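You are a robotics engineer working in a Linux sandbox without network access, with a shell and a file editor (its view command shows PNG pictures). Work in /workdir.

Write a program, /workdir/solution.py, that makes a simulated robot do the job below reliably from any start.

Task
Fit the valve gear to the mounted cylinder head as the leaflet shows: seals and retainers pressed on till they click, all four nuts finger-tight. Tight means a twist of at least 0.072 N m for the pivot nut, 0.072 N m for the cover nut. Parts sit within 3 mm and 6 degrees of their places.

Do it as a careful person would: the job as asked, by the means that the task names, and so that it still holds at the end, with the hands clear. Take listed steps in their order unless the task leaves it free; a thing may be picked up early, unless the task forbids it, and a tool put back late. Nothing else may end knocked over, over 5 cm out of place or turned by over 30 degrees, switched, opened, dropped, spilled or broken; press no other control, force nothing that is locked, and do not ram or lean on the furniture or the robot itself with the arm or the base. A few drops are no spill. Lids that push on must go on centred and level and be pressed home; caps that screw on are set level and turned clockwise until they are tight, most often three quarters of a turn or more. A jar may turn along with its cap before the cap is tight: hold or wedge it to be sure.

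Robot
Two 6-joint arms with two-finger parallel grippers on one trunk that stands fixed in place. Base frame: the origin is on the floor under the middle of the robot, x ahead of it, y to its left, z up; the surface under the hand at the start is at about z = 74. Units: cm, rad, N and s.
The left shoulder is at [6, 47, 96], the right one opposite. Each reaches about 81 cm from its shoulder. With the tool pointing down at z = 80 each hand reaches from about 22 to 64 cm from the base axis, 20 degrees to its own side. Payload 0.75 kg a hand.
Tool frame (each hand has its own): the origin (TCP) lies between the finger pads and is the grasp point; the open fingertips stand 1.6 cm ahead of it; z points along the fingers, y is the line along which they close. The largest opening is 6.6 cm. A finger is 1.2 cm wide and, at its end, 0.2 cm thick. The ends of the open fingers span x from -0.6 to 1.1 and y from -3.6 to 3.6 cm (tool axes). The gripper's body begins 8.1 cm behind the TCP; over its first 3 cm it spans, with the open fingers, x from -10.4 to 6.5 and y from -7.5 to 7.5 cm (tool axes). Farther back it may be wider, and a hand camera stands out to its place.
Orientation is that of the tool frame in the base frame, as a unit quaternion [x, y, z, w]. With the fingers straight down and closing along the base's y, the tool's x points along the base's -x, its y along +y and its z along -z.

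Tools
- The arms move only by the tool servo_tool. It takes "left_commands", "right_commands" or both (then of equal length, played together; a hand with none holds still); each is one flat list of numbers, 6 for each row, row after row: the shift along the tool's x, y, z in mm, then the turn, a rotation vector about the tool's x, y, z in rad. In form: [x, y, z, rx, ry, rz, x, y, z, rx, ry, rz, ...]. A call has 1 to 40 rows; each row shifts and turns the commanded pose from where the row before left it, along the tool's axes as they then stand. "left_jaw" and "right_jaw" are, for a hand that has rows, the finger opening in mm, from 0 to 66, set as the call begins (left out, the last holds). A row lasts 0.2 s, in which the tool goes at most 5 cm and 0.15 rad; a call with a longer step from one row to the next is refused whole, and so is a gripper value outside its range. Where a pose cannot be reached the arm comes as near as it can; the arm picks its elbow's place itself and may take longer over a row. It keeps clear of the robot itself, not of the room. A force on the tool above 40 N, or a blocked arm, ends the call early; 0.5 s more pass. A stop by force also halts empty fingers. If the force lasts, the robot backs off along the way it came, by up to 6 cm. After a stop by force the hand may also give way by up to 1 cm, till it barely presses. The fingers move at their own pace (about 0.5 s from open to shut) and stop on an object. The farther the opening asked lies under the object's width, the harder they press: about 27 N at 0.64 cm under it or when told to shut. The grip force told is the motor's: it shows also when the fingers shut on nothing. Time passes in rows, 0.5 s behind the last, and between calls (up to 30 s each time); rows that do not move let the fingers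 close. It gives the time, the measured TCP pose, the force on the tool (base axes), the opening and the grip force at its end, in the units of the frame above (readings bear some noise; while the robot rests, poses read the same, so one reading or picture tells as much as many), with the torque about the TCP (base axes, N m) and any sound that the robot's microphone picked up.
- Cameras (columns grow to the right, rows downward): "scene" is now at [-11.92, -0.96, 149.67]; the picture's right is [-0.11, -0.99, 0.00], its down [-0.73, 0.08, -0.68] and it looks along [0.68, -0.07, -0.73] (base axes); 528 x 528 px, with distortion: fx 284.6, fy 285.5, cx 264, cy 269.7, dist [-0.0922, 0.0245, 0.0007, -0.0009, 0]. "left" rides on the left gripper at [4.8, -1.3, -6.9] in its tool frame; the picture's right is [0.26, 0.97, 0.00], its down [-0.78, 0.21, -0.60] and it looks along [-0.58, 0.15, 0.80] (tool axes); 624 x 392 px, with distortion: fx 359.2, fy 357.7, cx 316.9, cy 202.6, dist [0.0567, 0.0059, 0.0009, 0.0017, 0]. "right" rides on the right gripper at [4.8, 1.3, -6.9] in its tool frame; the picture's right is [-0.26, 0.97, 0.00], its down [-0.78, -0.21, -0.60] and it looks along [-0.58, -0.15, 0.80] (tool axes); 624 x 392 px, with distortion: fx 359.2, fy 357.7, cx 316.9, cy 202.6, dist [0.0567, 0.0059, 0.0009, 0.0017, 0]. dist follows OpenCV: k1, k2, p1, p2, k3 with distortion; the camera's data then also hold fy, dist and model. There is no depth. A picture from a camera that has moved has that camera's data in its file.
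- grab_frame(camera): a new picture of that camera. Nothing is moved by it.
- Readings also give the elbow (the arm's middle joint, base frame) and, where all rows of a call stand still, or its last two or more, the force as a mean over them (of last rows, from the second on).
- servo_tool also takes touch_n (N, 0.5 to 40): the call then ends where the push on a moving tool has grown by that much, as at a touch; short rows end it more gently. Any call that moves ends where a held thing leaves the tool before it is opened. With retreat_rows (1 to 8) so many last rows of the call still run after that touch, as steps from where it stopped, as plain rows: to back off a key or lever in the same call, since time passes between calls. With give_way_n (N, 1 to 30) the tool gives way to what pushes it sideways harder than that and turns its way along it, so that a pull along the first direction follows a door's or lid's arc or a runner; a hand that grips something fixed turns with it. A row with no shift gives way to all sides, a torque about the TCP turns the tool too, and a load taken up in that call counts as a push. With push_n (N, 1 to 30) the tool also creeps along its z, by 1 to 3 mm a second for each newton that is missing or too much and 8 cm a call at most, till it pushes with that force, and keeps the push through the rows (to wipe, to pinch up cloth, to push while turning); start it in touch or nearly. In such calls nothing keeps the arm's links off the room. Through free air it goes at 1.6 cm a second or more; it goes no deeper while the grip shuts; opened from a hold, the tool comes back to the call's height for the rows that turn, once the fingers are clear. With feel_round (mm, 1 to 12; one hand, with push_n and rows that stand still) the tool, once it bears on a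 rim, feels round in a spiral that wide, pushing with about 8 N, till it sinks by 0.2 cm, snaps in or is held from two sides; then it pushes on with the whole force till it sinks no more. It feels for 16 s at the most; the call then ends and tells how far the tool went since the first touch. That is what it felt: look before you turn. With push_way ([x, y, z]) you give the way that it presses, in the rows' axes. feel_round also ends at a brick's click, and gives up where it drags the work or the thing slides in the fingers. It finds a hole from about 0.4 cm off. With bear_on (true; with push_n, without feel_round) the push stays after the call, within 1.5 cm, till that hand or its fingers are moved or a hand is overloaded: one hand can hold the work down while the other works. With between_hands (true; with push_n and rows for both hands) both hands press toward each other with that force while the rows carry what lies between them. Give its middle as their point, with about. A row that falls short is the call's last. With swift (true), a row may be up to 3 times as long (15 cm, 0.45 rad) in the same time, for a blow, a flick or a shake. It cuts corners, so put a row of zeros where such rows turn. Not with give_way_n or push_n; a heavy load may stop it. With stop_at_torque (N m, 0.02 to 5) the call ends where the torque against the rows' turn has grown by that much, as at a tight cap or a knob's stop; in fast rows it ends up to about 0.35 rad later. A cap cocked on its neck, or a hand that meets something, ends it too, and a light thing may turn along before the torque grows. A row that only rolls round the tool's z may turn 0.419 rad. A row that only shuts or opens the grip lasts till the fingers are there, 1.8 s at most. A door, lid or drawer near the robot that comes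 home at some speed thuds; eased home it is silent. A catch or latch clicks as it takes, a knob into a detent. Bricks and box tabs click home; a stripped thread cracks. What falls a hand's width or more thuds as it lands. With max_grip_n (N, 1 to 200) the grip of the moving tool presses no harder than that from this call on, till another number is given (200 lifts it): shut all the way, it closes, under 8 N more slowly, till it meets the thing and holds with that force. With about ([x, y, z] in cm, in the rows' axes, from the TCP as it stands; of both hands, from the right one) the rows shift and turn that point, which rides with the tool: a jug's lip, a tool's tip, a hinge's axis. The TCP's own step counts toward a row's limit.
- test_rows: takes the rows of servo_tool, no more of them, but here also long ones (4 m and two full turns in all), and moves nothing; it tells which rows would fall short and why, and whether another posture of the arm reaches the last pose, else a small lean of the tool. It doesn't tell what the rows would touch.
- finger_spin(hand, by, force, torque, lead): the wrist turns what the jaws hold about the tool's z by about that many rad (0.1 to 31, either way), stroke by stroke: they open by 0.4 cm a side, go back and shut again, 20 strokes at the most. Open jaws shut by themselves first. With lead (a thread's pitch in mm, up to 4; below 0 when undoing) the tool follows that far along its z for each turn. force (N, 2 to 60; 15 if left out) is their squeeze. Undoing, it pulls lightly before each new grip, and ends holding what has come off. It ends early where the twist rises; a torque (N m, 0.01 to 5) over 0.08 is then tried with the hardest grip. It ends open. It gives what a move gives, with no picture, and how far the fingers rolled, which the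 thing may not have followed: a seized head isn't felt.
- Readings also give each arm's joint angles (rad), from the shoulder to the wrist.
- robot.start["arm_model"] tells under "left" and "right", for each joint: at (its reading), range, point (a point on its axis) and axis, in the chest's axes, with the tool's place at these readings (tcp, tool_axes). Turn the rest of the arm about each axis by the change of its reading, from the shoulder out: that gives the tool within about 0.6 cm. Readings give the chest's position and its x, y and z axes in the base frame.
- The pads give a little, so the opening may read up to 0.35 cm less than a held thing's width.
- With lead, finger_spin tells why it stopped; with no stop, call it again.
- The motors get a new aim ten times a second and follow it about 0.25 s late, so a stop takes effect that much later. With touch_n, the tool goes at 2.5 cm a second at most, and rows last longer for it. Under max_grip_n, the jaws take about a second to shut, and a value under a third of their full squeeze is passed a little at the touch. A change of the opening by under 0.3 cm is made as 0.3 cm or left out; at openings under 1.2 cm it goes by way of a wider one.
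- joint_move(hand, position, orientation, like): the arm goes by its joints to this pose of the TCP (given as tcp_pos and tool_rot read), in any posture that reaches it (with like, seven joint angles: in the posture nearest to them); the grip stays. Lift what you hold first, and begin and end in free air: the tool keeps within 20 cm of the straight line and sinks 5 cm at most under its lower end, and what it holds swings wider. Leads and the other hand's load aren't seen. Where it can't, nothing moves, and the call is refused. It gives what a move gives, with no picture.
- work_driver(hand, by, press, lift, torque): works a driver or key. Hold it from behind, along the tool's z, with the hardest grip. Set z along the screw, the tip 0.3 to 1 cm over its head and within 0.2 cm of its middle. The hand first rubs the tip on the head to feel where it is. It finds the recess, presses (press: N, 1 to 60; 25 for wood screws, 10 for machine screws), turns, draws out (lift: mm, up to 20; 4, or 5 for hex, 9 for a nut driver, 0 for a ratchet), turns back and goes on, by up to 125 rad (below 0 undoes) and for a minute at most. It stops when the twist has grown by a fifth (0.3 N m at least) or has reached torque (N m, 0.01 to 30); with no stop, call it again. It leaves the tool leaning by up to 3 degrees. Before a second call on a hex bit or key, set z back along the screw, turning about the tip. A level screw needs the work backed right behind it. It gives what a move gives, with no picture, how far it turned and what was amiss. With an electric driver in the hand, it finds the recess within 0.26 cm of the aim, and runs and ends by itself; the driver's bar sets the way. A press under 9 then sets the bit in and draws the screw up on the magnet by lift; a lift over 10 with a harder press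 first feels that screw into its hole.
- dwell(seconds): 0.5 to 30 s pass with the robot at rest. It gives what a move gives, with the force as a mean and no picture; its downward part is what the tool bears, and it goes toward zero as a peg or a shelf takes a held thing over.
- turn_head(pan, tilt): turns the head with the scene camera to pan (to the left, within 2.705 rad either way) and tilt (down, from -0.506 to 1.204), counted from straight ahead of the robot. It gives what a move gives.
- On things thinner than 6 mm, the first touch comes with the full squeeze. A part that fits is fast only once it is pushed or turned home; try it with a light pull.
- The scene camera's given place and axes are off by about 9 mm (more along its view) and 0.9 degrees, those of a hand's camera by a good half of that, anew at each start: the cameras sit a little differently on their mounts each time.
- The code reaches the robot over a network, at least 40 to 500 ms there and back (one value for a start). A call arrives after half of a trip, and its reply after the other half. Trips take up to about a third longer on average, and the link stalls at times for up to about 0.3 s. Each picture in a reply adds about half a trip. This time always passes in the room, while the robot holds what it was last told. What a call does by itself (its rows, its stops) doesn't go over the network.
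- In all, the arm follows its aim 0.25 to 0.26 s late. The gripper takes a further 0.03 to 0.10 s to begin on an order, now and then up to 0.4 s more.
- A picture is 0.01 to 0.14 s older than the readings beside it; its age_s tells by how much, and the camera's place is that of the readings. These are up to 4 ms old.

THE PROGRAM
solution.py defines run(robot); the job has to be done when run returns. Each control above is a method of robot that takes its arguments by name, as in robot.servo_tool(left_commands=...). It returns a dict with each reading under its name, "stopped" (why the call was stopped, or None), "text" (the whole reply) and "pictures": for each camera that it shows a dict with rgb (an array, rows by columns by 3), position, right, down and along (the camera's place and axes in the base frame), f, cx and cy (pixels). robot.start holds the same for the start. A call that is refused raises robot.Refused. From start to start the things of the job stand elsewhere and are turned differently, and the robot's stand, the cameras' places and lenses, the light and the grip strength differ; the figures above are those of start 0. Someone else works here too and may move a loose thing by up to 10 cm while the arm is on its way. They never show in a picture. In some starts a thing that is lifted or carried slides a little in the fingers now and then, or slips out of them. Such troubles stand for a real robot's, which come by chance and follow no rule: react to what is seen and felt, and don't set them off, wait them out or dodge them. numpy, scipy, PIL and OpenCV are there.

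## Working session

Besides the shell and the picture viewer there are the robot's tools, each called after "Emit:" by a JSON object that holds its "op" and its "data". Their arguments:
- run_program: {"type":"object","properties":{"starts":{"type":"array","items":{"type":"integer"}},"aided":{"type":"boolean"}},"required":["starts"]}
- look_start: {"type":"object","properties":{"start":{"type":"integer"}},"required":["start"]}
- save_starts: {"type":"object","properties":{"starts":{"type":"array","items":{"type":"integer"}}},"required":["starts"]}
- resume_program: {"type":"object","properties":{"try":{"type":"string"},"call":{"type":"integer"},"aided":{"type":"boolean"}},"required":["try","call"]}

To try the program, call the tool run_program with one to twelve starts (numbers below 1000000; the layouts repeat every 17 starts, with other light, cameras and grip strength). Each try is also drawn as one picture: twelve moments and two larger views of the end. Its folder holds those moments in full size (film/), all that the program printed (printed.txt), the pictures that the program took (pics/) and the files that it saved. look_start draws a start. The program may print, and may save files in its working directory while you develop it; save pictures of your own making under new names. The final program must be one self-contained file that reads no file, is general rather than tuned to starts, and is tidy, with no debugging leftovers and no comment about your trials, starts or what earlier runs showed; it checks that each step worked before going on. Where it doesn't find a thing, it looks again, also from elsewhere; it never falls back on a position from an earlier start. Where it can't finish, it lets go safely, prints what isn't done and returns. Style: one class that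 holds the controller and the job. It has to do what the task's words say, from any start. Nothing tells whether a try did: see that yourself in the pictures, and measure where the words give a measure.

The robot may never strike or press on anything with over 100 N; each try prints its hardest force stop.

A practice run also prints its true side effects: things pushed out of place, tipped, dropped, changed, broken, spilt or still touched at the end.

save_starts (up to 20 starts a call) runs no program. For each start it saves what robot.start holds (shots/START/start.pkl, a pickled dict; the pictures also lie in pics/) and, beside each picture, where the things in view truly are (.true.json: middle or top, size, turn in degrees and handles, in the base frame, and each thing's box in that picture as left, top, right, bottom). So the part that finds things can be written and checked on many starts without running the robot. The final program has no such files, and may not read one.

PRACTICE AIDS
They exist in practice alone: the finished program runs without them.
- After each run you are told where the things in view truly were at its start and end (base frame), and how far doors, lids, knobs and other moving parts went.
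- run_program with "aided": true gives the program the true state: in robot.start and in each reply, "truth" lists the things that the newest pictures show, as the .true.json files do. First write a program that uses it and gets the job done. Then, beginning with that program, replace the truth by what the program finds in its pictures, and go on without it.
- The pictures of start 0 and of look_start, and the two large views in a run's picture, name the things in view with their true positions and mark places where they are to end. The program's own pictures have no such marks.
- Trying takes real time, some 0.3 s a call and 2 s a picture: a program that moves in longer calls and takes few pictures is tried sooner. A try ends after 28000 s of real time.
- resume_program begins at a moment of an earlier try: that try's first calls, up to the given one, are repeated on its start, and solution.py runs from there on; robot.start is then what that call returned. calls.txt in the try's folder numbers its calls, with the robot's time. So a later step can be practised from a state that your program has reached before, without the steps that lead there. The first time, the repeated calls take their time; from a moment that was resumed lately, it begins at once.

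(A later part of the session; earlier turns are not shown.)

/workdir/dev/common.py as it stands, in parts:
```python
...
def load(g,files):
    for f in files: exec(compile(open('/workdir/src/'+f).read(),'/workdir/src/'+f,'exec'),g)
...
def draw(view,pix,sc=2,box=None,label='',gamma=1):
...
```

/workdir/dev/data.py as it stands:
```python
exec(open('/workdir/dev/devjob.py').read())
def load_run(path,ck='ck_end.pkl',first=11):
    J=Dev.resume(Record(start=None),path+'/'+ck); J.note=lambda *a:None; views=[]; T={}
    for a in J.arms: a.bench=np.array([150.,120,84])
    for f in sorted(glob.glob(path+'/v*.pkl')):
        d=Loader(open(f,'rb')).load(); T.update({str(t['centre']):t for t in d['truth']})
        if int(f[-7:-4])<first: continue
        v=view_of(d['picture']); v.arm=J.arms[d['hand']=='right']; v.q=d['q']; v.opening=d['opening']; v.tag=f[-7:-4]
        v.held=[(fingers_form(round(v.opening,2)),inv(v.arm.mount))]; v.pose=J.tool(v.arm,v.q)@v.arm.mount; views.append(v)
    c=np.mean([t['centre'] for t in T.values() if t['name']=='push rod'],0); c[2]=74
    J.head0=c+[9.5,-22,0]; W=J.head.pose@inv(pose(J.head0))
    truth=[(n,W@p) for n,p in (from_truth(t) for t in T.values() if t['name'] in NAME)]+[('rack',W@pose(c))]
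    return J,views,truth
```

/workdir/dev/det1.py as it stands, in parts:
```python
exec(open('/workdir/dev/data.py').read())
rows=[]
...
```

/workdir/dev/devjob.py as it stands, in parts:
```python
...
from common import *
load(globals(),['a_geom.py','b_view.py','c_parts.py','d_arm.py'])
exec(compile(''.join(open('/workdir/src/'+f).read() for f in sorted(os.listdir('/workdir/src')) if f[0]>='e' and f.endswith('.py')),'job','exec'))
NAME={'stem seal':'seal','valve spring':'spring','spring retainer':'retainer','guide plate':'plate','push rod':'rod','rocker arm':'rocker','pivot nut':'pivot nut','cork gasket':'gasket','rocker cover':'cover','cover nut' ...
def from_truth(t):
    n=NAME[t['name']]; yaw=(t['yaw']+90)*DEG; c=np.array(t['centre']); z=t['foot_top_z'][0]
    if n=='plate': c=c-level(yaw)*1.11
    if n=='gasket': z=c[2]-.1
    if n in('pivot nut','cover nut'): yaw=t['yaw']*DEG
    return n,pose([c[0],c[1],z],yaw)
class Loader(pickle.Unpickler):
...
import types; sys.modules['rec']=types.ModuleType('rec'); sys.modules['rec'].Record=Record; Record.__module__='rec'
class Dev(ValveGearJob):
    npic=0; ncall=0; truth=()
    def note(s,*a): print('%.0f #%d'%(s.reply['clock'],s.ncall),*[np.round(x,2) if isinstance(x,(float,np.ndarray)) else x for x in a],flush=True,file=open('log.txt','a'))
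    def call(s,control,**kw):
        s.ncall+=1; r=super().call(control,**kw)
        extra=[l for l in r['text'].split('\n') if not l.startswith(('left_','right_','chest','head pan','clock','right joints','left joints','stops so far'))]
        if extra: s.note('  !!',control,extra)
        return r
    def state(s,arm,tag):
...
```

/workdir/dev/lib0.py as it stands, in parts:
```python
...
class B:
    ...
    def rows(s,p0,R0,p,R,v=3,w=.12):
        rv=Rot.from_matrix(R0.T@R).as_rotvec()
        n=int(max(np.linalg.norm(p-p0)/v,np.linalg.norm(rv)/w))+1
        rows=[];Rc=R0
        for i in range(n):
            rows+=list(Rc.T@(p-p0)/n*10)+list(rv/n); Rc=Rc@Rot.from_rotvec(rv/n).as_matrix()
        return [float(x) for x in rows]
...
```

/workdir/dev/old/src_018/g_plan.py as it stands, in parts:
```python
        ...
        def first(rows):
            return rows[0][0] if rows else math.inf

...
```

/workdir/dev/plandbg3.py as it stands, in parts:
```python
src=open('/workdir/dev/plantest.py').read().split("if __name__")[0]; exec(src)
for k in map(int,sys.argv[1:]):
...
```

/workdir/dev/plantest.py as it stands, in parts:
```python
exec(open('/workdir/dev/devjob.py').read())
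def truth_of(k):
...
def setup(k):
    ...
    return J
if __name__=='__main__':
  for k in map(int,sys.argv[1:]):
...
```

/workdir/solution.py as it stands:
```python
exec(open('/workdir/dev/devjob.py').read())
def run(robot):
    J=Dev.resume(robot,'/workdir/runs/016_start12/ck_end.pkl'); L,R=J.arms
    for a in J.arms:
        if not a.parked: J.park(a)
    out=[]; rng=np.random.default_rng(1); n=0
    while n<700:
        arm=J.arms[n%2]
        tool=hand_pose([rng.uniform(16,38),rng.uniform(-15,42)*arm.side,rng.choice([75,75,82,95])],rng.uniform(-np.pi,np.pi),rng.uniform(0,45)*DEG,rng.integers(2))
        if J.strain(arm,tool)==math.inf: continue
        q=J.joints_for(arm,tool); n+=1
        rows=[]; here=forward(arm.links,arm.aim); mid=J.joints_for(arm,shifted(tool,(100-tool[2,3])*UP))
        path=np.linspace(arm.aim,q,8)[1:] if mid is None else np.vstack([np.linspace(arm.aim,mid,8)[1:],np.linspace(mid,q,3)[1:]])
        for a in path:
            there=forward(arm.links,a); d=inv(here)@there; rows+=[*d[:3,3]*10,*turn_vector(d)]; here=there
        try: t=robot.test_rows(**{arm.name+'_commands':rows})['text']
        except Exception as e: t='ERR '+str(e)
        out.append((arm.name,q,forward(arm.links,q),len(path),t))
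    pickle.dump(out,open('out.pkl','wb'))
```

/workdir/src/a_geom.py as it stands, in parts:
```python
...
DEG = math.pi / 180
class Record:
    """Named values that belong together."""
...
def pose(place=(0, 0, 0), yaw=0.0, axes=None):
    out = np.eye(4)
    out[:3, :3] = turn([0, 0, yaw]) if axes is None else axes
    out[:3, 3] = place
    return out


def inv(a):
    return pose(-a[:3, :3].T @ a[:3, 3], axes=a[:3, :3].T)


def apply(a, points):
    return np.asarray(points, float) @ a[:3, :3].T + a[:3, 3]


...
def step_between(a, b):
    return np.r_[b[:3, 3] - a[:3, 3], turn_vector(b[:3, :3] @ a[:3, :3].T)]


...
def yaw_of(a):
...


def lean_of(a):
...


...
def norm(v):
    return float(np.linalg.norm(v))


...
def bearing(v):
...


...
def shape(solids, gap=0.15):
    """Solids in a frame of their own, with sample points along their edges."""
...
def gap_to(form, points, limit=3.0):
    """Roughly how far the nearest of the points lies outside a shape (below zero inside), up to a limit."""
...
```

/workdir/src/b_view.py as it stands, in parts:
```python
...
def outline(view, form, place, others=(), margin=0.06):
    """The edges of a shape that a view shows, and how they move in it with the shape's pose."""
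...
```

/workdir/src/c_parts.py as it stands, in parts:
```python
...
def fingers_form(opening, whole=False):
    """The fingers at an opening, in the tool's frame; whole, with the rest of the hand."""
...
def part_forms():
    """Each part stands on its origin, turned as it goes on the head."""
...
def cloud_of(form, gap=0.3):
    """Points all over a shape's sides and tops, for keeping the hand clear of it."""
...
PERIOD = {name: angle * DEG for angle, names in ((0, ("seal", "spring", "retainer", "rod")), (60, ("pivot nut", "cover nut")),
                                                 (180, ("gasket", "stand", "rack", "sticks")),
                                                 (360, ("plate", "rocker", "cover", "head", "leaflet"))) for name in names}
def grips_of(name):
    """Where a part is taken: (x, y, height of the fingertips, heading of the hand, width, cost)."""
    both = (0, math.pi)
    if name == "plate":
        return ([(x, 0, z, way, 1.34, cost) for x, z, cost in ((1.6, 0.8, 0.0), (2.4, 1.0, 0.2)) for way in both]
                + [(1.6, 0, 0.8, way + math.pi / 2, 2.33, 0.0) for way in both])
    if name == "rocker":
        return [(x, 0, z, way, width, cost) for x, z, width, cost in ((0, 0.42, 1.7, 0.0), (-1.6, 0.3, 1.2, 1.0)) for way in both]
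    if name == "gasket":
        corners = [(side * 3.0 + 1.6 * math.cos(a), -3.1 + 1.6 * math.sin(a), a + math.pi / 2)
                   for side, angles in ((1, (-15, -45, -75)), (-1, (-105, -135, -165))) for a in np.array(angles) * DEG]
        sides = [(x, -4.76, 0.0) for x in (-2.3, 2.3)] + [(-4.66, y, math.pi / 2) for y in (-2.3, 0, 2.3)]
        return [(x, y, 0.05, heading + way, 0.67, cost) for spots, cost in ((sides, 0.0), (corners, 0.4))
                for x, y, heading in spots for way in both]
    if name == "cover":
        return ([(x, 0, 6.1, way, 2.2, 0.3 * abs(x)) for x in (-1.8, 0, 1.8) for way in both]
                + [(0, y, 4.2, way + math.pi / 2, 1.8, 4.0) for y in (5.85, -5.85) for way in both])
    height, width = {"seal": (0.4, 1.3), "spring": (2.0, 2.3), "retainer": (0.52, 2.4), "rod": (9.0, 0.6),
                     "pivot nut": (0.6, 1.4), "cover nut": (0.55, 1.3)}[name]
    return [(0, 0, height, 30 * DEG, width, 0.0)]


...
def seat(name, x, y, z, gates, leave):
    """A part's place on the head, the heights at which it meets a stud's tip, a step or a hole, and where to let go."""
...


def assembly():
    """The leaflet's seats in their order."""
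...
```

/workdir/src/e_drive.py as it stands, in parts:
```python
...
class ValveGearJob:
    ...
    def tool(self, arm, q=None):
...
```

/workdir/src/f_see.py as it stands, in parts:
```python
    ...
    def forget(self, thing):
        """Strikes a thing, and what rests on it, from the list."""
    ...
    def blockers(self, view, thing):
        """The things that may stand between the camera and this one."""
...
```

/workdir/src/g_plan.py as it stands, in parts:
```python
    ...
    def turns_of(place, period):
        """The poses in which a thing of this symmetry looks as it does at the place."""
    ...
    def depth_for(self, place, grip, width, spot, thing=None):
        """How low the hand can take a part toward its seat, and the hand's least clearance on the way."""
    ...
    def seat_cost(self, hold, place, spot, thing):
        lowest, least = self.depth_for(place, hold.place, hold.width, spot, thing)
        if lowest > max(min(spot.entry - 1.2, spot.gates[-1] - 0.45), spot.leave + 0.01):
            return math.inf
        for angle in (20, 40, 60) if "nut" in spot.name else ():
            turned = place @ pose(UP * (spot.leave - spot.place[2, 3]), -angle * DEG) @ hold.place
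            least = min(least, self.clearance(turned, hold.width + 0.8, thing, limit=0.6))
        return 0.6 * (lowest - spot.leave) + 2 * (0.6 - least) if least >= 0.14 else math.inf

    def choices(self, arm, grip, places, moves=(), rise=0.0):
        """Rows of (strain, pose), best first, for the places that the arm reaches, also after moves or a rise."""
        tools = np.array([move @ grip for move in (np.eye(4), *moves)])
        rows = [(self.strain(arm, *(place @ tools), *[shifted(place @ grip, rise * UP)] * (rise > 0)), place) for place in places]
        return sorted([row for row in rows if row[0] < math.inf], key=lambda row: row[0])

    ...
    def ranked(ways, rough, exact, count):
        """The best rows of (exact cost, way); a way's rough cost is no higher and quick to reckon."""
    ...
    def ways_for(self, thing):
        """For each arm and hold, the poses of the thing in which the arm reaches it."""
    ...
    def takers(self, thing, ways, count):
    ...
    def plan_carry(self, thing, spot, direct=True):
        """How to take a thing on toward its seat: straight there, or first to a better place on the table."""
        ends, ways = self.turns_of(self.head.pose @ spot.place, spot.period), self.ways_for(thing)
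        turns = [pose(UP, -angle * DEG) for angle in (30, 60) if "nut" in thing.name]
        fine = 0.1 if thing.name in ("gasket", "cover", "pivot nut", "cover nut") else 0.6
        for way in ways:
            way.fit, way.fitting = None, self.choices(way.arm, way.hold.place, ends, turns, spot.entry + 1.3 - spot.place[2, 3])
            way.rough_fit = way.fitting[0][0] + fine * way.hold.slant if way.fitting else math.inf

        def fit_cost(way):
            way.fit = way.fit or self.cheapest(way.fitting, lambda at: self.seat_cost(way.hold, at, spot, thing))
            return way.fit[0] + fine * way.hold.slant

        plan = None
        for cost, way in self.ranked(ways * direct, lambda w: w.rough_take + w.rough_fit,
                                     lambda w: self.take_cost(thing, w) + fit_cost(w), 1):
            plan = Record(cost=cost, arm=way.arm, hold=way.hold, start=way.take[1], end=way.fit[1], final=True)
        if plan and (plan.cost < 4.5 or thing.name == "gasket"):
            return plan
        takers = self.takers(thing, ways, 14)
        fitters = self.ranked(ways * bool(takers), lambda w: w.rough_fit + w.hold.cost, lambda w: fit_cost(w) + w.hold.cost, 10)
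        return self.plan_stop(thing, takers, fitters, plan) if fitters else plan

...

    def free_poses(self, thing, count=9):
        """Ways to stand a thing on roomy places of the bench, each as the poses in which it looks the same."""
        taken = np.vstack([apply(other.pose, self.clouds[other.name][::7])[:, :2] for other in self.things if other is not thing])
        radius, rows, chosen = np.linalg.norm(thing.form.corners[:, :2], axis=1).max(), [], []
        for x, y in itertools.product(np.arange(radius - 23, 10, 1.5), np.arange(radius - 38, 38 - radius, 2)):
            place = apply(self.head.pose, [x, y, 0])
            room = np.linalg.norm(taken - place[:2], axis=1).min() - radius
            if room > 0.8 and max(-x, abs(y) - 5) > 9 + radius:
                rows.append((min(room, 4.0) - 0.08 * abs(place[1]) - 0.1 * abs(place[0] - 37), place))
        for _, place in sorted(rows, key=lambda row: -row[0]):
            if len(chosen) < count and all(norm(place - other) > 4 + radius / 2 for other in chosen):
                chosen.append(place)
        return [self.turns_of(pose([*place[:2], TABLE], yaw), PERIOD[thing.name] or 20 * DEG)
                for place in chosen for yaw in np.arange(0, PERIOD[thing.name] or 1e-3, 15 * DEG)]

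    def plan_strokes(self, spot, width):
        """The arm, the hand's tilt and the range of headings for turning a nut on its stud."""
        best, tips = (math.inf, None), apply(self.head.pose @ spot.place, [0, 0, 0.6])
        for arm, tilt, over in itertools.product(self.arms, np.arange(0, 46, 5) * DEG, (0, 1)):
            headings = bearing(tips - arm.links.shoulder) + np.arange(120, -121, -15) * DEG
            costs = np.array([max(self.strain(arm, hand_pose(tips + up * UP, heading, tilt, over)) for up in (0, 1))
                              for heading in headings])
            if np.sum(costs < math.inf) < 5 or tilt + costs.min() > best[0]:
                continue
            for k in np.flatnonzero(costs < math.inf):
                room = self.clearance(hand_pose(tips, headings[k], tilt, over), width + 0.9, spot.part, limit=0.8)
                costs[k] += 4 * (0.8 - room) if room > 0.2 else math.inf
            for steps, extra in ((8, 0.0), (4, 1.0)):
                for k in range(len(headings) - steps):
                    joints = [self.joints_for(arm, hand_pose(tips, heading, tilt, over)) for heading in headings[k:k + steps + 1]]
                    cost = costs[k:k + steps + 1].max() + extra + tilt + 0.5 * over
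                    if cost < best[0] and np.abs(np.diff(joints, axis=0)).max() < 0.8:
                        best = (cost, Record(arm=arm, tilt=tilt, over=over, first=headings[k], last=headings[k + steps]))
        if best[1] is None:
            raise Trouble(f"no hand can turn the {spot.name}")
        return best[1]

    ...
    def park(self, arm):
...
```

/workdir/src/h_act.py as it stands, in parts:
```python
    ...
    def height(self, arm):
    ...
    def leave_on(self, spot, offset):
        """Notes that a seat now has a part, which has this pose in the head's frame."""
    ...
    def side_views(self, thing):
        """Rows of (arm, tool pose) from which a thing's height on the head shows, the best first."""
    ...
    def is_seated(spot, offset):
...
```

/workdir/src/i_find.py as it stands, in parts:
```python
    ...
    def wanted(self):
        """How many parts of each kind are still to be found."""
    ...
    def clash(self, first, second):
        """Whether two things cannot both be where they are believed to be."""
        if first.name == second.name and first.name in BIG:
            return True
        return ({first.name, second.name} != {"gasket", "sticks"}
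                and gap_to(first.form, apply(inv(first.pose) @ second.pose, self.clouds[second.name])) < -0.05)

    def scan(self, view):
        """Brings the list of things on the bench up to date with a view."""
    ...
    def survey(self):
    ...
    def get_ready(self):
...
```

```bash
cd /workdir; sed -i 's/\*\[shifted(place @ grip, rise \* UP)\] \* (rise > 0))/*[shifted(place @ grip, rise * UP)] * bool(rise))/' src/g_plan.py
(OMP_NUM_THREADS=1 python3 dev/plantest.py 0 1 2 3 4 5 6 7 8 > /tmp/p1.txt 2>&1 & OMP_NUM_THREADS=1 python3 dev/plantest.py 9 10 11 12 13 14 15 16 > /tmp/p2.txt 2>&1 &) ; sleep 3
cp dev/devjob.py dev/old/devjob_018.py; python3 - <<'E'
s=open('dev/devjob.py').read(); s=s[:s.index('class Dev(')]
s+='''class Counting:
    def __init__(s,robot,job): s.r=robot; s.j=job; s.start=robot.start; s.Refused=getattr(robot,'Refused',KeyError)
    def __getattr__(s,name):
        def f(**kw):
            s.j.ncall+=1; r=getattr(s.r,name)(**kw); s.j.truth=r.get('truth') or s.j.truth; s.last=r
            extra=[l for l in r['text'].split('\\n') if not l.startswith(('left_','right_','chest','head pan','clock','right joints','left joints','stops so far'))]
            if extra and name!='grab_frame': s.j.note('  !!',name,str(extra)[:170])
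            return r
        return f
class Dev(ValveGearJob):
    npic=0; ncall=0; truth=(); head0=None; PICS=True
    def __init__(s,robot):
        super().__init__(robot); s.robot=Counting(robot,s); s.truth=robot.start.get('truth',())
    def note(s,*a): print('%.0f #%d'%(s.reply['clock'],s.ncall),*[np.round(x,2) if isinstance(x,(float,np.ndarray)) else x for x in a],flush=True,file=open('log.txt','a'))
    def state(s,arm,tag):
        h=arm.holds; d=step_between(h.seated,inv(h.head)@s.tool(arm)@h.place); s.note('   ',tag,'mm',(d[:2]*10).round(1),'z',s.height(arm),'deg',np.degrees(d[3:]).round(1),'F',arm.force.round(0),'w',arm.opening,*([s.true_near(h.thing.name,s.tool(arm)@h.place)] if tag in('past','pulled') else []))
    def look(s,arm):
        v=super().look(arm); r=s.robot.last; s.npic+=1; v.id=s.npic; v.marks=[]; v.label=''; s.dump(v)
        if s.head0 is None and s.head: s.head0=np.array([*(np.round((s.head.pose[:2,3]-[0,2])/5)*5+[0,2]),74])
        d=dict(picture=dict(r['pictures'][arm.name]),hand=arm.name,q=v.q,opening=v.opening,pose=v.pose,mount=arm.mount,truth=r.get('truth'),holds=arm.holds and (arm.holds.thing.name,arm.holds.place),things=[(t.name,t.pose) for t in s.things],bench=arm.bench)
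        pickle.dump(d,open('v%03d.pkl'%v.id,'wb'))
        return v
    def dump(s,v): cv2.imwrite('v%03d.jpg'%v.id,draw(v,v.marks,1.5,label='%d %s'%(v.id,v.label),gamma=.8),[1,85])
    def mark(s,view,thing,f):
        if hasattr(view,'id'): view.marks.append(outline(view,thing.form,f.pose,s.blockers(view,thing)).pixels); view.label+=' %s %.2f'%(thing.name,f.score); s.dump(view)
    def search(s,view,thing,cover,*a,**k):
        f=super().search(view,thing,cover,*a,**k); d=step_between(thing.pose,f.pose); s.mark(view,thing,f)
        if hasattr(view,'id'): s.note('  v%d'%view.id,thing.name,'score %.2f len %d sur %.1f'%(f.score,f.length,f.surprise),'mm',(d[:3]*10).round(1),'deg',np.degrees(d[3:]).round(1))
        return f
    def true_near(s,name,place):
        c=[t for t in s.truth if NAME.get(t['name'])==name]
        if not c: return 'TRUE -'
        t=min(c,key=lambda t:norm(t['centre'][:2]-place[:2,3])); p=from_truth(t)[1]
        return 'TRUE %s yaw %d tilt %d'%((p[:3,3]-s.head0).round(2),np.degrees(yaw_of(p)),t['tilt'])
    def inspected(s,view,spot,head,fits,f):
        s.mark(view,spot.part,f); seat=max([g for g in fits if s.is_seated(spot,g.offset)],key=lambda g:g.sure,default=None); rest=max([g for g in fits if not s.is_seated(spot,g.offset)],key=lambda g:g.sure,default=None)
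        s.note('INSPECT v%d'%view.id,spot.name,'score %.2f sure %.2f len %d'%(f.score,f.sure,f.length),'seat %.2f other %.2f'%(seat.sure if seat else 0,rest.sure if rest else 0),f.offset[:3,3],'yaw %.0f tilt %.0f'%(np.degrees(yaw_of(f.offset)),np.degrees(lean_of(f.offset))),s.is_seated(spot,f.offset),s.true_near(spot.name,s.head.pose@spot.place))
    def show_plan(s,p,thing):
        over=p.hold.place[2,0]>0; hd=lambda P:round(np.degrees(bearing((P@p.hold.place)[:3,0]*(1 if over else -1))))
        s.note('PLAN',thing.name,thing.pose[:2,3],'%s t%d %s c%.1f at%s h%d>%d'%(p.arm.name,round(180-lean_of(p.hold.place)/DEG),'AB'[int(over)]+' skew'*(p.hold.span>p.hold.width),p.cost,apply(p.hold.place,[0,0,1.6])[:2].round(1),hd(p.start),hd(p.end)),'' if p.final else 'STAGE %s'%p.end[:2,3])
    def install(s,spot):
        if spot.done: return
        s.save('%02d'%[id(x) for x in s.seats].index(id(spot))); super().install(spot); s.note('DONE',spot.name,s.true_near(spot.name,s.head.pose@spot.place))
    def recover(s,spot):
        s.ntr=getattr(s,'ntr',0)+1; s.save('t%02d'%s.ntr)
        if s.ntr>LIMIT: raise SystemError('too many troubles')
        super().recover(spot)
    def save(s,tag):
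        keep=[a.view for a in s.arms]
        for a in s.arms: a.view=Record(**{k:vars(a.view)[k] for k in('f','centre','size','valid')})
        d={k:v for k,v in vars(s).items() if k not in('robot','reply','clouds')}
        pickle.dump(d,open('ck_%s.pkl'%tag,'wb')); s.note('CHECKPOINT',tag,'call',s.ncall)
        for a,v in zip(s.arms,keep): a.view=v
    @classmethod
    def resume(c,robot,path):
        s=c.__new__(c); vars(s).update(Loader(open(glob.glob(path)[0],'rb')).load()); s.robot=Counting(robot,s); s.reply=robot.start; s.ntr=0
        s.forms=part_forms(); s.clouds={n:cloud_of(f) for n,f in s.forms.items()}
        for t in s.things+[a.holds.thing for a in s.arms if a.holds]:
            if t.name!='stand': t.form=s.forms[t.name]
        return s
LIMIT=14
def main(robot,resume=None,upto=17):
    import traceback
    J=Dev.resume(robot,'/workdir/runs/'+resume) if resume else Dev(robot)
    try:
        if not resume: J.get_ready(); J.survey(); J.note('THINGS',[(t.name,round(t.sure,2)) for t in J.things])
        elif '/ck_t' in resume: J.recover(next(x for x in J.seats if not x.done))
        for spot in J.seats[:upto]: J.install(spot)
        for arm in J.arms: J.park(arm)
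        J.note('FINISHED')
    except Exception: J.note('FAILED',traceback.format_exc()[-700:])
    J.note('cpu',time.process_time())
'''
open('dev/devjob.py','w').write(s)
E
cat > dev/go.sh <<'E'
#!/bin/sh
# usage: go.sh [resume] [upto]
printf "import os; os.environ['OMP_NUM_THREADS']=os.environ['OPENBLAS_NUM_THREADS']='1'\nexec(open('/workdir/dev/devjob.py').read())\ncv2.setNumThreads(1)\ndef run(robot): main(robot,'%s',%s)\n" "$1" "${2:-17}" > /workdir/solution.py
E
chmod +x dev/go.sh; dev/go.sh; sleep 420; cat /tmp/p1.txt /tmp/p2.txt
```

```text
== layout 0 [45. -3.] 17 parts
  total 31 s
== layout 1 [50. 22.] 17 parts
  rocker     0.8s [11.1 -1.1]  NONE yaw 68
  total 33 s
== layout 2 [55.  2.] 17 parts
  plate      1.1s [-12.1 -33.3]  NONE yaw -168
  total 12 s
== layout 3 [55.  7.] 17 parts
  gasket     1.1s [  2.9 -15.9]  [r t40 B c5.3 at[-4.7 -2.3] h92>90 drop 1.8]
  total 14 s
== layout 4 [50.  7.] 19 parts
  retainer   1.3s [11.4 -2.2]  NONE yaw -111
  total 17 s
== layout 5 [45. -8.] 17 parts
  cover      0.9s [ 6.  29.9]  NONE yaw -172
  total 31 s
== layout 6 [50. 22.] 16 parts
  total 23 s
== layout 7 [50. -8.] 17 parts
  pivot nut  0.7s [ 9.4 -1.3]  NONE yaw 134
  total 24 s
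== layout 8 [50.  2.] 17 parts
  rocker     0.4s [ 9.  -3.1]  NONE yaw 71
  gasket     4.8s [  3.7 -16.7]  [r t30 B c5.5 at[ 4.5 -3.5] h68>75 drop 2.3]
  total 20 s
== layout 9 [55. -3.] 17 parts
  plate      1.6s [ -7.8 -35.2]  NONE yaw 97
  gasket     5.1s [  3.6 -17.8]  [r t35 B c5.9 at[ 4.5 -3.5] h70>75 drop 2.3]
  total 21 s
== layout 10 [55. -8.] 17 parts
  cover      2.2s [ 9.4 23.8]  [l t25 A c8.4 at[0.  5.8] h-7>-75 STAGE] [r t30 B c1.2 at[0. 0.] h15>0 drop 0.2]
  total 23 s
== layout 11 [45.  2.] 16 parts
  total 21 s
== layout 12 [45.  2.] 17 parts
  total 24 s
== layout 13 [50.  7.] 16 parts
  gasket     2.7s [  3.5 -19.4]  [r t40 B c6.1 at[ 4.5 -3.5] h73>75 drop 2.3]
  total 13 s
== layout 14 [ 50. -18.] 17 parts
  rocker     3.7s [-0.8 -8.6]  NONE yaw -6
  pivot nut  2.0s [7.9 3.9]  NONE yaw -75
  cover nut  1.0s [ 8.7 11.1]  NONE yaw -1
  total 37 s
== layout 15 [50. 22.] 16 parts
  cover nut  1.8s [10.  -7.8]  NONE yaw 25
  total 24 s
== layout 16 [55. -3.] 16 parts
  plate      1.8s [-18.5 -14.6]  NONE yaw -29
  total 18 s
```

```bash
cd /workdir; cat > dev/plandbg4.py <<'E'
src=open('/workdir/dev/plantest.py').read().split("if __name__")[0]; exec(src)
for a in sys.argv[1:]:
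    k,name,x=a.split(':'); name=name.replace('_',' '); J=setup(int(k))
    thing=min([t for t in J.things if t.name==name],key=lambda t:abs(t.pose[0,3]-J.head.pose[0,3]-float(x)))
    for spot in J.seats:
        if spot.name==name: break
        c=[t for t in J.things if t.name==spot.name and t.seat is None]
        if c: J.forget(c[0])
        J.leave_on(spot,spot.place)
    ways=J.ways_for(thing); tk=J.takers(thing,ways,14)
    print(a,'reach',sum(w.rough_take<99 for w in ways),'takers',[(round(c,1),w.arm.name[0],np.round(w.hold.kind,1).tolist(),round(w.hold.span,1)) for c,w in tk[:4]])
    ends=J.turns_of(J.head.pose@spot.place,spot.period); rows=[]
    for w in ways:
        if w.hold.span>w.hold.width: continue
        for c,at in J.choices(w.arm,w.hold.place,ends,[],spot.entry+1.3-spot.place[2,3]): rows.append((round(J.depth_for(at,w.hold.place,w.hold.width,spot,thing)[0],2),round(c,1),w.arm.name[0],np.round(w.hold.kind,1).tolist()))
    print('   fit',sorted(rows)[:4]); fp=J.free_poses(thing); print('   free',{tuple(t[0][:2,3].round()) for t in fp})
E
OMP_NUM_THREADS=1 python3 dev/plandbg4.py 2:plate:0 1:rocker:11 5:cover:6 | sed 's/np.float64//g'
```

```text
2:plate:0 reach 563 takers [((0.0), 'r', [1.6, 0.0, 0.0, 1.0, 0.0], 1.3), ((0.0), 'r', [1.6, 0.0, 3.1, 0.0, 0.0], 1.3), ((0.0), 'r', [1.6, 0.0, 1.6, 0.0, 0.0], 2.3), ((0.0), 'r', [1.6, 0.0, 1.6, 1.0, 0.0], 2.3)]
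   fit [(11.7, (1.1), 'l', [2.4, 0.0, 0.0, 1.0, 2.0]), (12.0, (0.3), 'l', [2.4, 0.0, 0.0, 1.0, 2.0]), (12.15, (0.3), 'l', [2.4, 0.0, 0.0, 1.0, 2.0]), (12.15, (1.1), 'l', [2.4, 0.0, 0.0, 0.0, 2.0])]
   free {((38.0), (-32.0)), ((36.0), (32.0)), ((38.0), (-20.0)), ((36.0), (-26.0)), ((38.0), (-8.0)), ((42.0), (34.0)), ((45.0), (-24.0)), ((36.0), (-14.0)), ((44.0), (-18.0))}
1:rocker:11 reach 48 takers []
   fit [(12.3, 0.0, 'l', [-1.6, 0.0, 0.0, 0.0, 0.0]), (12.3, (0.0), 'l', [-1.6, 0.0, 0.0, 0.0, 0.0]), (12.3, (0.0), 'l', [-1.6, 0.0, 0.0, 0.0, 0.0]), (12.3, 0.0, 'l', [-1.6, 0.0, 0.0, 1.0, 0.0])]
   free {((33.0), (17.0)), ((38.0), (-9.0)), ((38.0), (-3.0)), ((30.0), (1.0)), ((42.0), (-13.0)), ((36.0), (23.0)), ((44.0), (-7.0)), ((42.0), (1.0)), ((30.0), (11.0))}
5:cover:6 reach 434 takers [((0.0), 'l', [0, 0, 0, 0, 0], 2.2), ((0.0), 'l', [0, 0, 0, 1, 0], 2.2), ((0.0), 'l', [0.0, 0.0, 3.1, 0.0, 0.0], 2.2), ((0.0), 'l', [0.0, 0.0, 3.1, 1.0, 0.0], 2.2)]
   fit [(9.7, (0.0), 'r', [-1.8, 0.0, 0.0, 0.0, 0.0]), (9.7, (0.0), 'r', [-1.8, 0.0, 0.0, 0.0, 0.0]), (9.7, (0.0), 'r', [-1.8, 0.0, 0.0, 1.0, 0.0]), (9.7, (0.0), 'r', [-1.8, 0.0, 0.0, 1.0, 0.0])]
   free {((48.0), (15.0)), ((35.0), (-37.0)), ((33.0), (-29.0)), ((47.0), (23.0)), ((54.0), (21.0)), ((29.0), (-21.0))}
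```

```bash
cd /workdir; python3 - <<'E'
def sub(f,a,b,n=1):
    s=open('src/'+f).read(); assert s.count(a)>=1,(f,a); open('src/'+f,'w').write(s.replace(a,b) if n==0 else s.replace(a,b,n))
sub('c_parts.py','(2.4, 1.0, 0.2)','(2.55, 1.1, 0.3)')
sub('g_plan.py','spot.gates[-1] - 0.45','spot.gates[-1] - 0.4')
s=open('src/g_plan.py').read()
a=s.index('    def free_poses('); b=s.index('    def plan_strokes(')
s=s[:a]+'''    def free_poses(self, thing, count=11):
        """Ways to stand a thing on roomy places of the bench, each as the poses in which it looks the same."""
        taken = np.vstack([apply(other.pose, self.clouds[other.name][::5]) for other in self.things if other is not thing])
        taken[:, 2] = TABLE + 0.1
        radius, rows, chosen = np.linalg.norm(thing.form.corners[:, :2], axis=1).max(), [], []
        for x, y in itertools.product(np.arange(radius - 23, 10, 1.5), np.arange(radius - 38, 38 - radius, 2)):
            place = apply(self.head.pose, [x, y, 0]) * [1, 1, 0] + TABLE * UP
            room = np.linalg.norm(taken - place, axis=1).min() - 0.75 * radius
            if room > 0.8 and max(-x, abs(y) - 5) > 9 + 0.7 * radius:
                rows.append((min(room, 4.0) - 0.08 * abs(place[1]) - 0.1 * abs(place[0] - 37), place))
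        for _, place in sorted(rows, key=lambda row: -row[0]):
            if len(chosen) < count and all(norm(place - other) > 4 for other in chosen):
                chosen.append(place)
        poses = [pose(place, yaw) for place in chosen for yaw in np.arange(0, PERIOD[thing.name] or 1e-3, 15 * DEG)]
        return [self.turns_of(place, PERIOD[thing.name] or 20 * DEG) for place in poses
                if gap_to(thing.form, apply(inv(place), taken), 1.0) > 0.8]

'''+s[b:]
open('src/g_plan.py','w').write(s)
sub('g_plan.py','''        takers = self.takers(thing, ways, 14)
        fitters = self.ranked(ways * bool(takers), lambda w: w.rough_fit + w.hold.cost, lambda w: fit_cost(w) + w.hold.cost, 10)
''','''        sides = [[way for way in ways if way.arm is arm] for arm in self.arms]
        takers = [row for side in sides for row in self.takers(thing, side, 10)]
        fitters = [row for side in sides * bool(takers)
                   for row in self.ranked(side, lambda w: w.rough_fit + w.hold.cost, lambda w: fit_cost(w) + w.hold.cost, 7)]
''')
E
(OMP_NUM_THREADS=1 python3 dev/plantest.py 2 5 > /tmp/p1.txt 2>&1 & OMP_NUM_THREADS=1 python3 dev/plantest.py 9 16 10 > /tmp/p2.txt 2>&1; wait); cat /tmp/p1.txt /tmp/p2.txt
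```

```text
== layout 2 [55.  2.] 17 parts
  plate      3.3s [-12.1 -33.3]  [r t0 B c7.1 at[1.6 0. ] h-168>-90 STAGE] [l t45 B c4.6 at[2.6 0. ] h-90>0 drop 2.4]
  total 15 s
== layout 5 [45. -8.] 17 parts
  cover      2.4s [ 6.  29.9]  [l t0 A c7.3 at[0. 0.] h-172>-60 STAGE] [l t30 B c4.8 at[0.  5.8] h-150>-90 drop 0.2]
  total 29 s
== layout 9 [55. -3.] 17 parts
  gasket     4.6s [  3.6 -17.8]  [r t35 B c5.9 at[ 4.5 -3.5] h70>75 drop 2.3]
  total 19 s
== layout 16 [55. -3.] 16 parts
  total 16 s
== layout 10 [55. -8.] 17 parts
  cover      2.3s [ 9.4 23.8]  [l t25 A c8.4 at[0.  5.8] h-7>-15 STAGE] [r t30 B c1.1 at[0. 0.] h75>0 drop 0.2]
  total 21 s
```

```bash
cd /workdir; cat > dev/smoke.py <<'E'
exec(open('/workdir/dev/data.py').read())
for path in sys.argv[1:]:
    J,views,truth=load_run('/workdir/runs/'+path); J.seats=assembly(); J.shell=cloud_of(shape(fingers_form(6.6, True).solids[6:]), 1.5); J.shunned=collections.Counter()
    for t in J.things: t.base=None; t.sure=1
    J.note=lambda *a:None; J.mark=lambda *a:None
    for n,v in enumerate(views):
        J.scan(v); v.arm.view=v
        if not J.wanted(): break
    out=[]
    for t in J.things[2:]:
        d=min([norm((p-t.pose)[:2,3]) for n_,p in truth if n_==t.name.replace('stand','rack')],default=9); out.append('%s %.2f%s'%(t.name,t.sure,' !!%.1f'%d if d>.6 and t.name!='sticks' else ''))
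    print(path,n+1,dict(J.wanted()),out)
t0=time.time(); spot=J.seats[2]; J.leave_on(spot,spot.place); print(len(J.side_views(spot.part)),time.time()-t0)
E
(OMP_NUM_THREADS=1 python3 dev/smoke.py 016_start1 016_start2 016_start3 016_start21 & OMP_NUM_THREADS=1 python3 dev/smoke.py 016_start7 016_start26 016_start12 016_start14; wait) 2>&1 | cut -c1-700
```

```text
016_start1 8 {} ['plate 1.02', 'rocker 1.10', 'retainer 1.03', 'seal 0.97', 'stand 1.00', 'rod 1.00', 'rod 1.00', 'seal 1.10', 'pivot nut 1.00', 'cover 0.83', 'spring 1.04', 'spring 1.03', 'pivot nut 1.02', 'rocker 0.88', 'retainer 0.68', 'cover nut 1.10', 'retainer 1.09', 'cover nut 1.03', 'sticks 1.01', 'gasket 0.95']
016_start2 5 {} ['sticks 0.90', 'retainer 1.19', 'plate 0.99', 'rocker 0.90', 'seal 0.97', 'stand 1.00', 'rod 1.00', 'rod 1.00', 'rocker 1.07', 'spring 1.13', 'seal 1.06', 'pivot nut 1.04', 'pivot nut 1.00', 'gasket 0.86', 'cover nut 1.05', 'spring 1.05', 'cover 1.00', 'cover nut 1.10', 'retainer 1.00']
016_start3 4 {} ['sticks 1.09', 'plate 1.07', 'pivot nut 1.05', 'rocker 0.87', 'stand 1.00', 'rod 1.00', 'rod 1.00', 'retainer 1.16', 'seal 1.04', 'spring 0.96', 'cover nut 0.94', 'pivot nut 0.86', 'spring 0.82', 'gasket 1.05', 'retainer 1.10', 'rocker 1.00', 'plate 0.64', 'cover 0.97', 'seal 1.03', 'cover nut 1.00', 'pivot nut 0.98']
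016_start21 5 {} ['sticks 1.10', 'seal 1.15', 'cover nut 0.91', 'stand 1.00 !!0.6', 'rod 1.00 !!0.6', 'rod 1.00 !!0.6', 'retainer 1.12', 'rocker 0.99', 'pivot nut 0.97', 'seal 0.91', 'cover nut 1.05', 'gasket 0.99', 'plate 1.02', 'rocker 1.00', 'pivot nut 1.01', 'retainer 0.91', 'cover nut 0.73', 'cover 0.97', 'spring 0.87', 'spring 0.80']
5 0.08492136001586914
016_start7 10 {} ['retainer 1.17', 'plate 0.98', 'pivot nut 0.95', 'seal 0.93', 'retainer 0.85', 'stand 1.00', 'rod 1.00', 'rod 1.00', 'rocker 0.90', 'spring 0.92', 'gasket 0.97', 'sticks 0.90', 'retainer 1.24', 'cover nut 0.96', 'spring 1.14', 'seal 1.09', 'plate 0.95', 'seal 0.95', 'rocker 1.15', 'cover nut 0.94', 'cover 1.08', 'spring 1.04', 'pivot nut 0.89', 'retainer 0.83']
016_start26 6 {} ['gasket 0.97', 'sticks 0.90', 'pivot nut 1.07', 'pivot nut 1.03', 'rocker 1.05', 'plate 1.04', 'rocker 0.98', 'retainer 0.94', 'stand 1.00', 'rod 1.00', 'rod 1.00', 'cover nut 1.07', 'seal 1.02', 'spring 0.89', 'retainer 1.10', 'spring 0.95', 'cover nut 1.00', 'cover 0.83', 'seal 1.02']
016_start12 8 {} ['sticks 0.66', 'plate 1.06', 'stand 1.00', 'rod 1.00', 'rod 1.00', 'cover nut 1.11', 'cover nut 1.01', 'pivot nut 0.98', 'pivot nut 0.98', 'gasket 0.95', 'spring 0.86', 'cover 0.93', 'seal 0.97', 'retainer 1.17', 'rocker 0.84', 'spring 1.05', 'retainer 1.15', 'plate 0.95', 'rocker 0.91', 'seal 0.98']
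016_start14 6 {} ['stand 1.00', 'rod 1.00', 'rod 1.00', 'seal 1.02', 'spring 0.97', 'retainer 0.89', 'sticks 0.86', 'rocker 1.02', 'pivot nut 0.98', 'retainer 0.98', 'rocker 0.99', 'cover nut 0.93', 'pivot nut 0.88', 'cover nut 0.78', 'cover 0.91', 'seal 1.02', 'cover nut 1.00', 'spring 0.94', 'plate 1.05', 'pivot nut 0.97', 'gasket 0.93']
Traceback (most recent call last):
  File "/workdir/dev/smoke.py", line 13, in <module>
    t0=time.time(); spot=J.seats[2]; J.leave_on(spot,spot.place); print(len(J.side_views(spot.part)),time.time()-t0)
                                                                            ~~~~~~~~~~~~^^^^^^^^^^^
  File "job", line 963, in side_views
AttributeError: 'Record' object has no attribute 'view'
```

```bash
cd /workdir; python3 - <<'E'
def sub(f,a,b,n=1):
    s=open('src/'+f).read(); assert s.count(a)>=1,(f,a); open('src/'+f,'w').write(s.replace(a,b) if n==0 else s.replace(a,b,n))
sub('i_find.py','''        if first.name == second.name and first.name in BIG:
            return True
        return ({first.name, second.name} != {"gasket", "sticks"}
                and gap_to(first.form, apply(inv(first.pose) @ second.pose, self.clouds[second.name])) < -0.05)
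''','''        apart = norm((apply(first.pose, first.form.centre) - apply(second.pose, second.form.centre))[:2])
        if first.name == second.name and (first.name in BIG or apart < 1.1):
            return True
        return ({first.name, second.name} != {"gasket", "sticks"}
                and gap_to(first.form, apply(inv(first.pose) @ second.pose, self.clouds[second.name])) < -0.05)
''')
E
```

```text
(no output)
```

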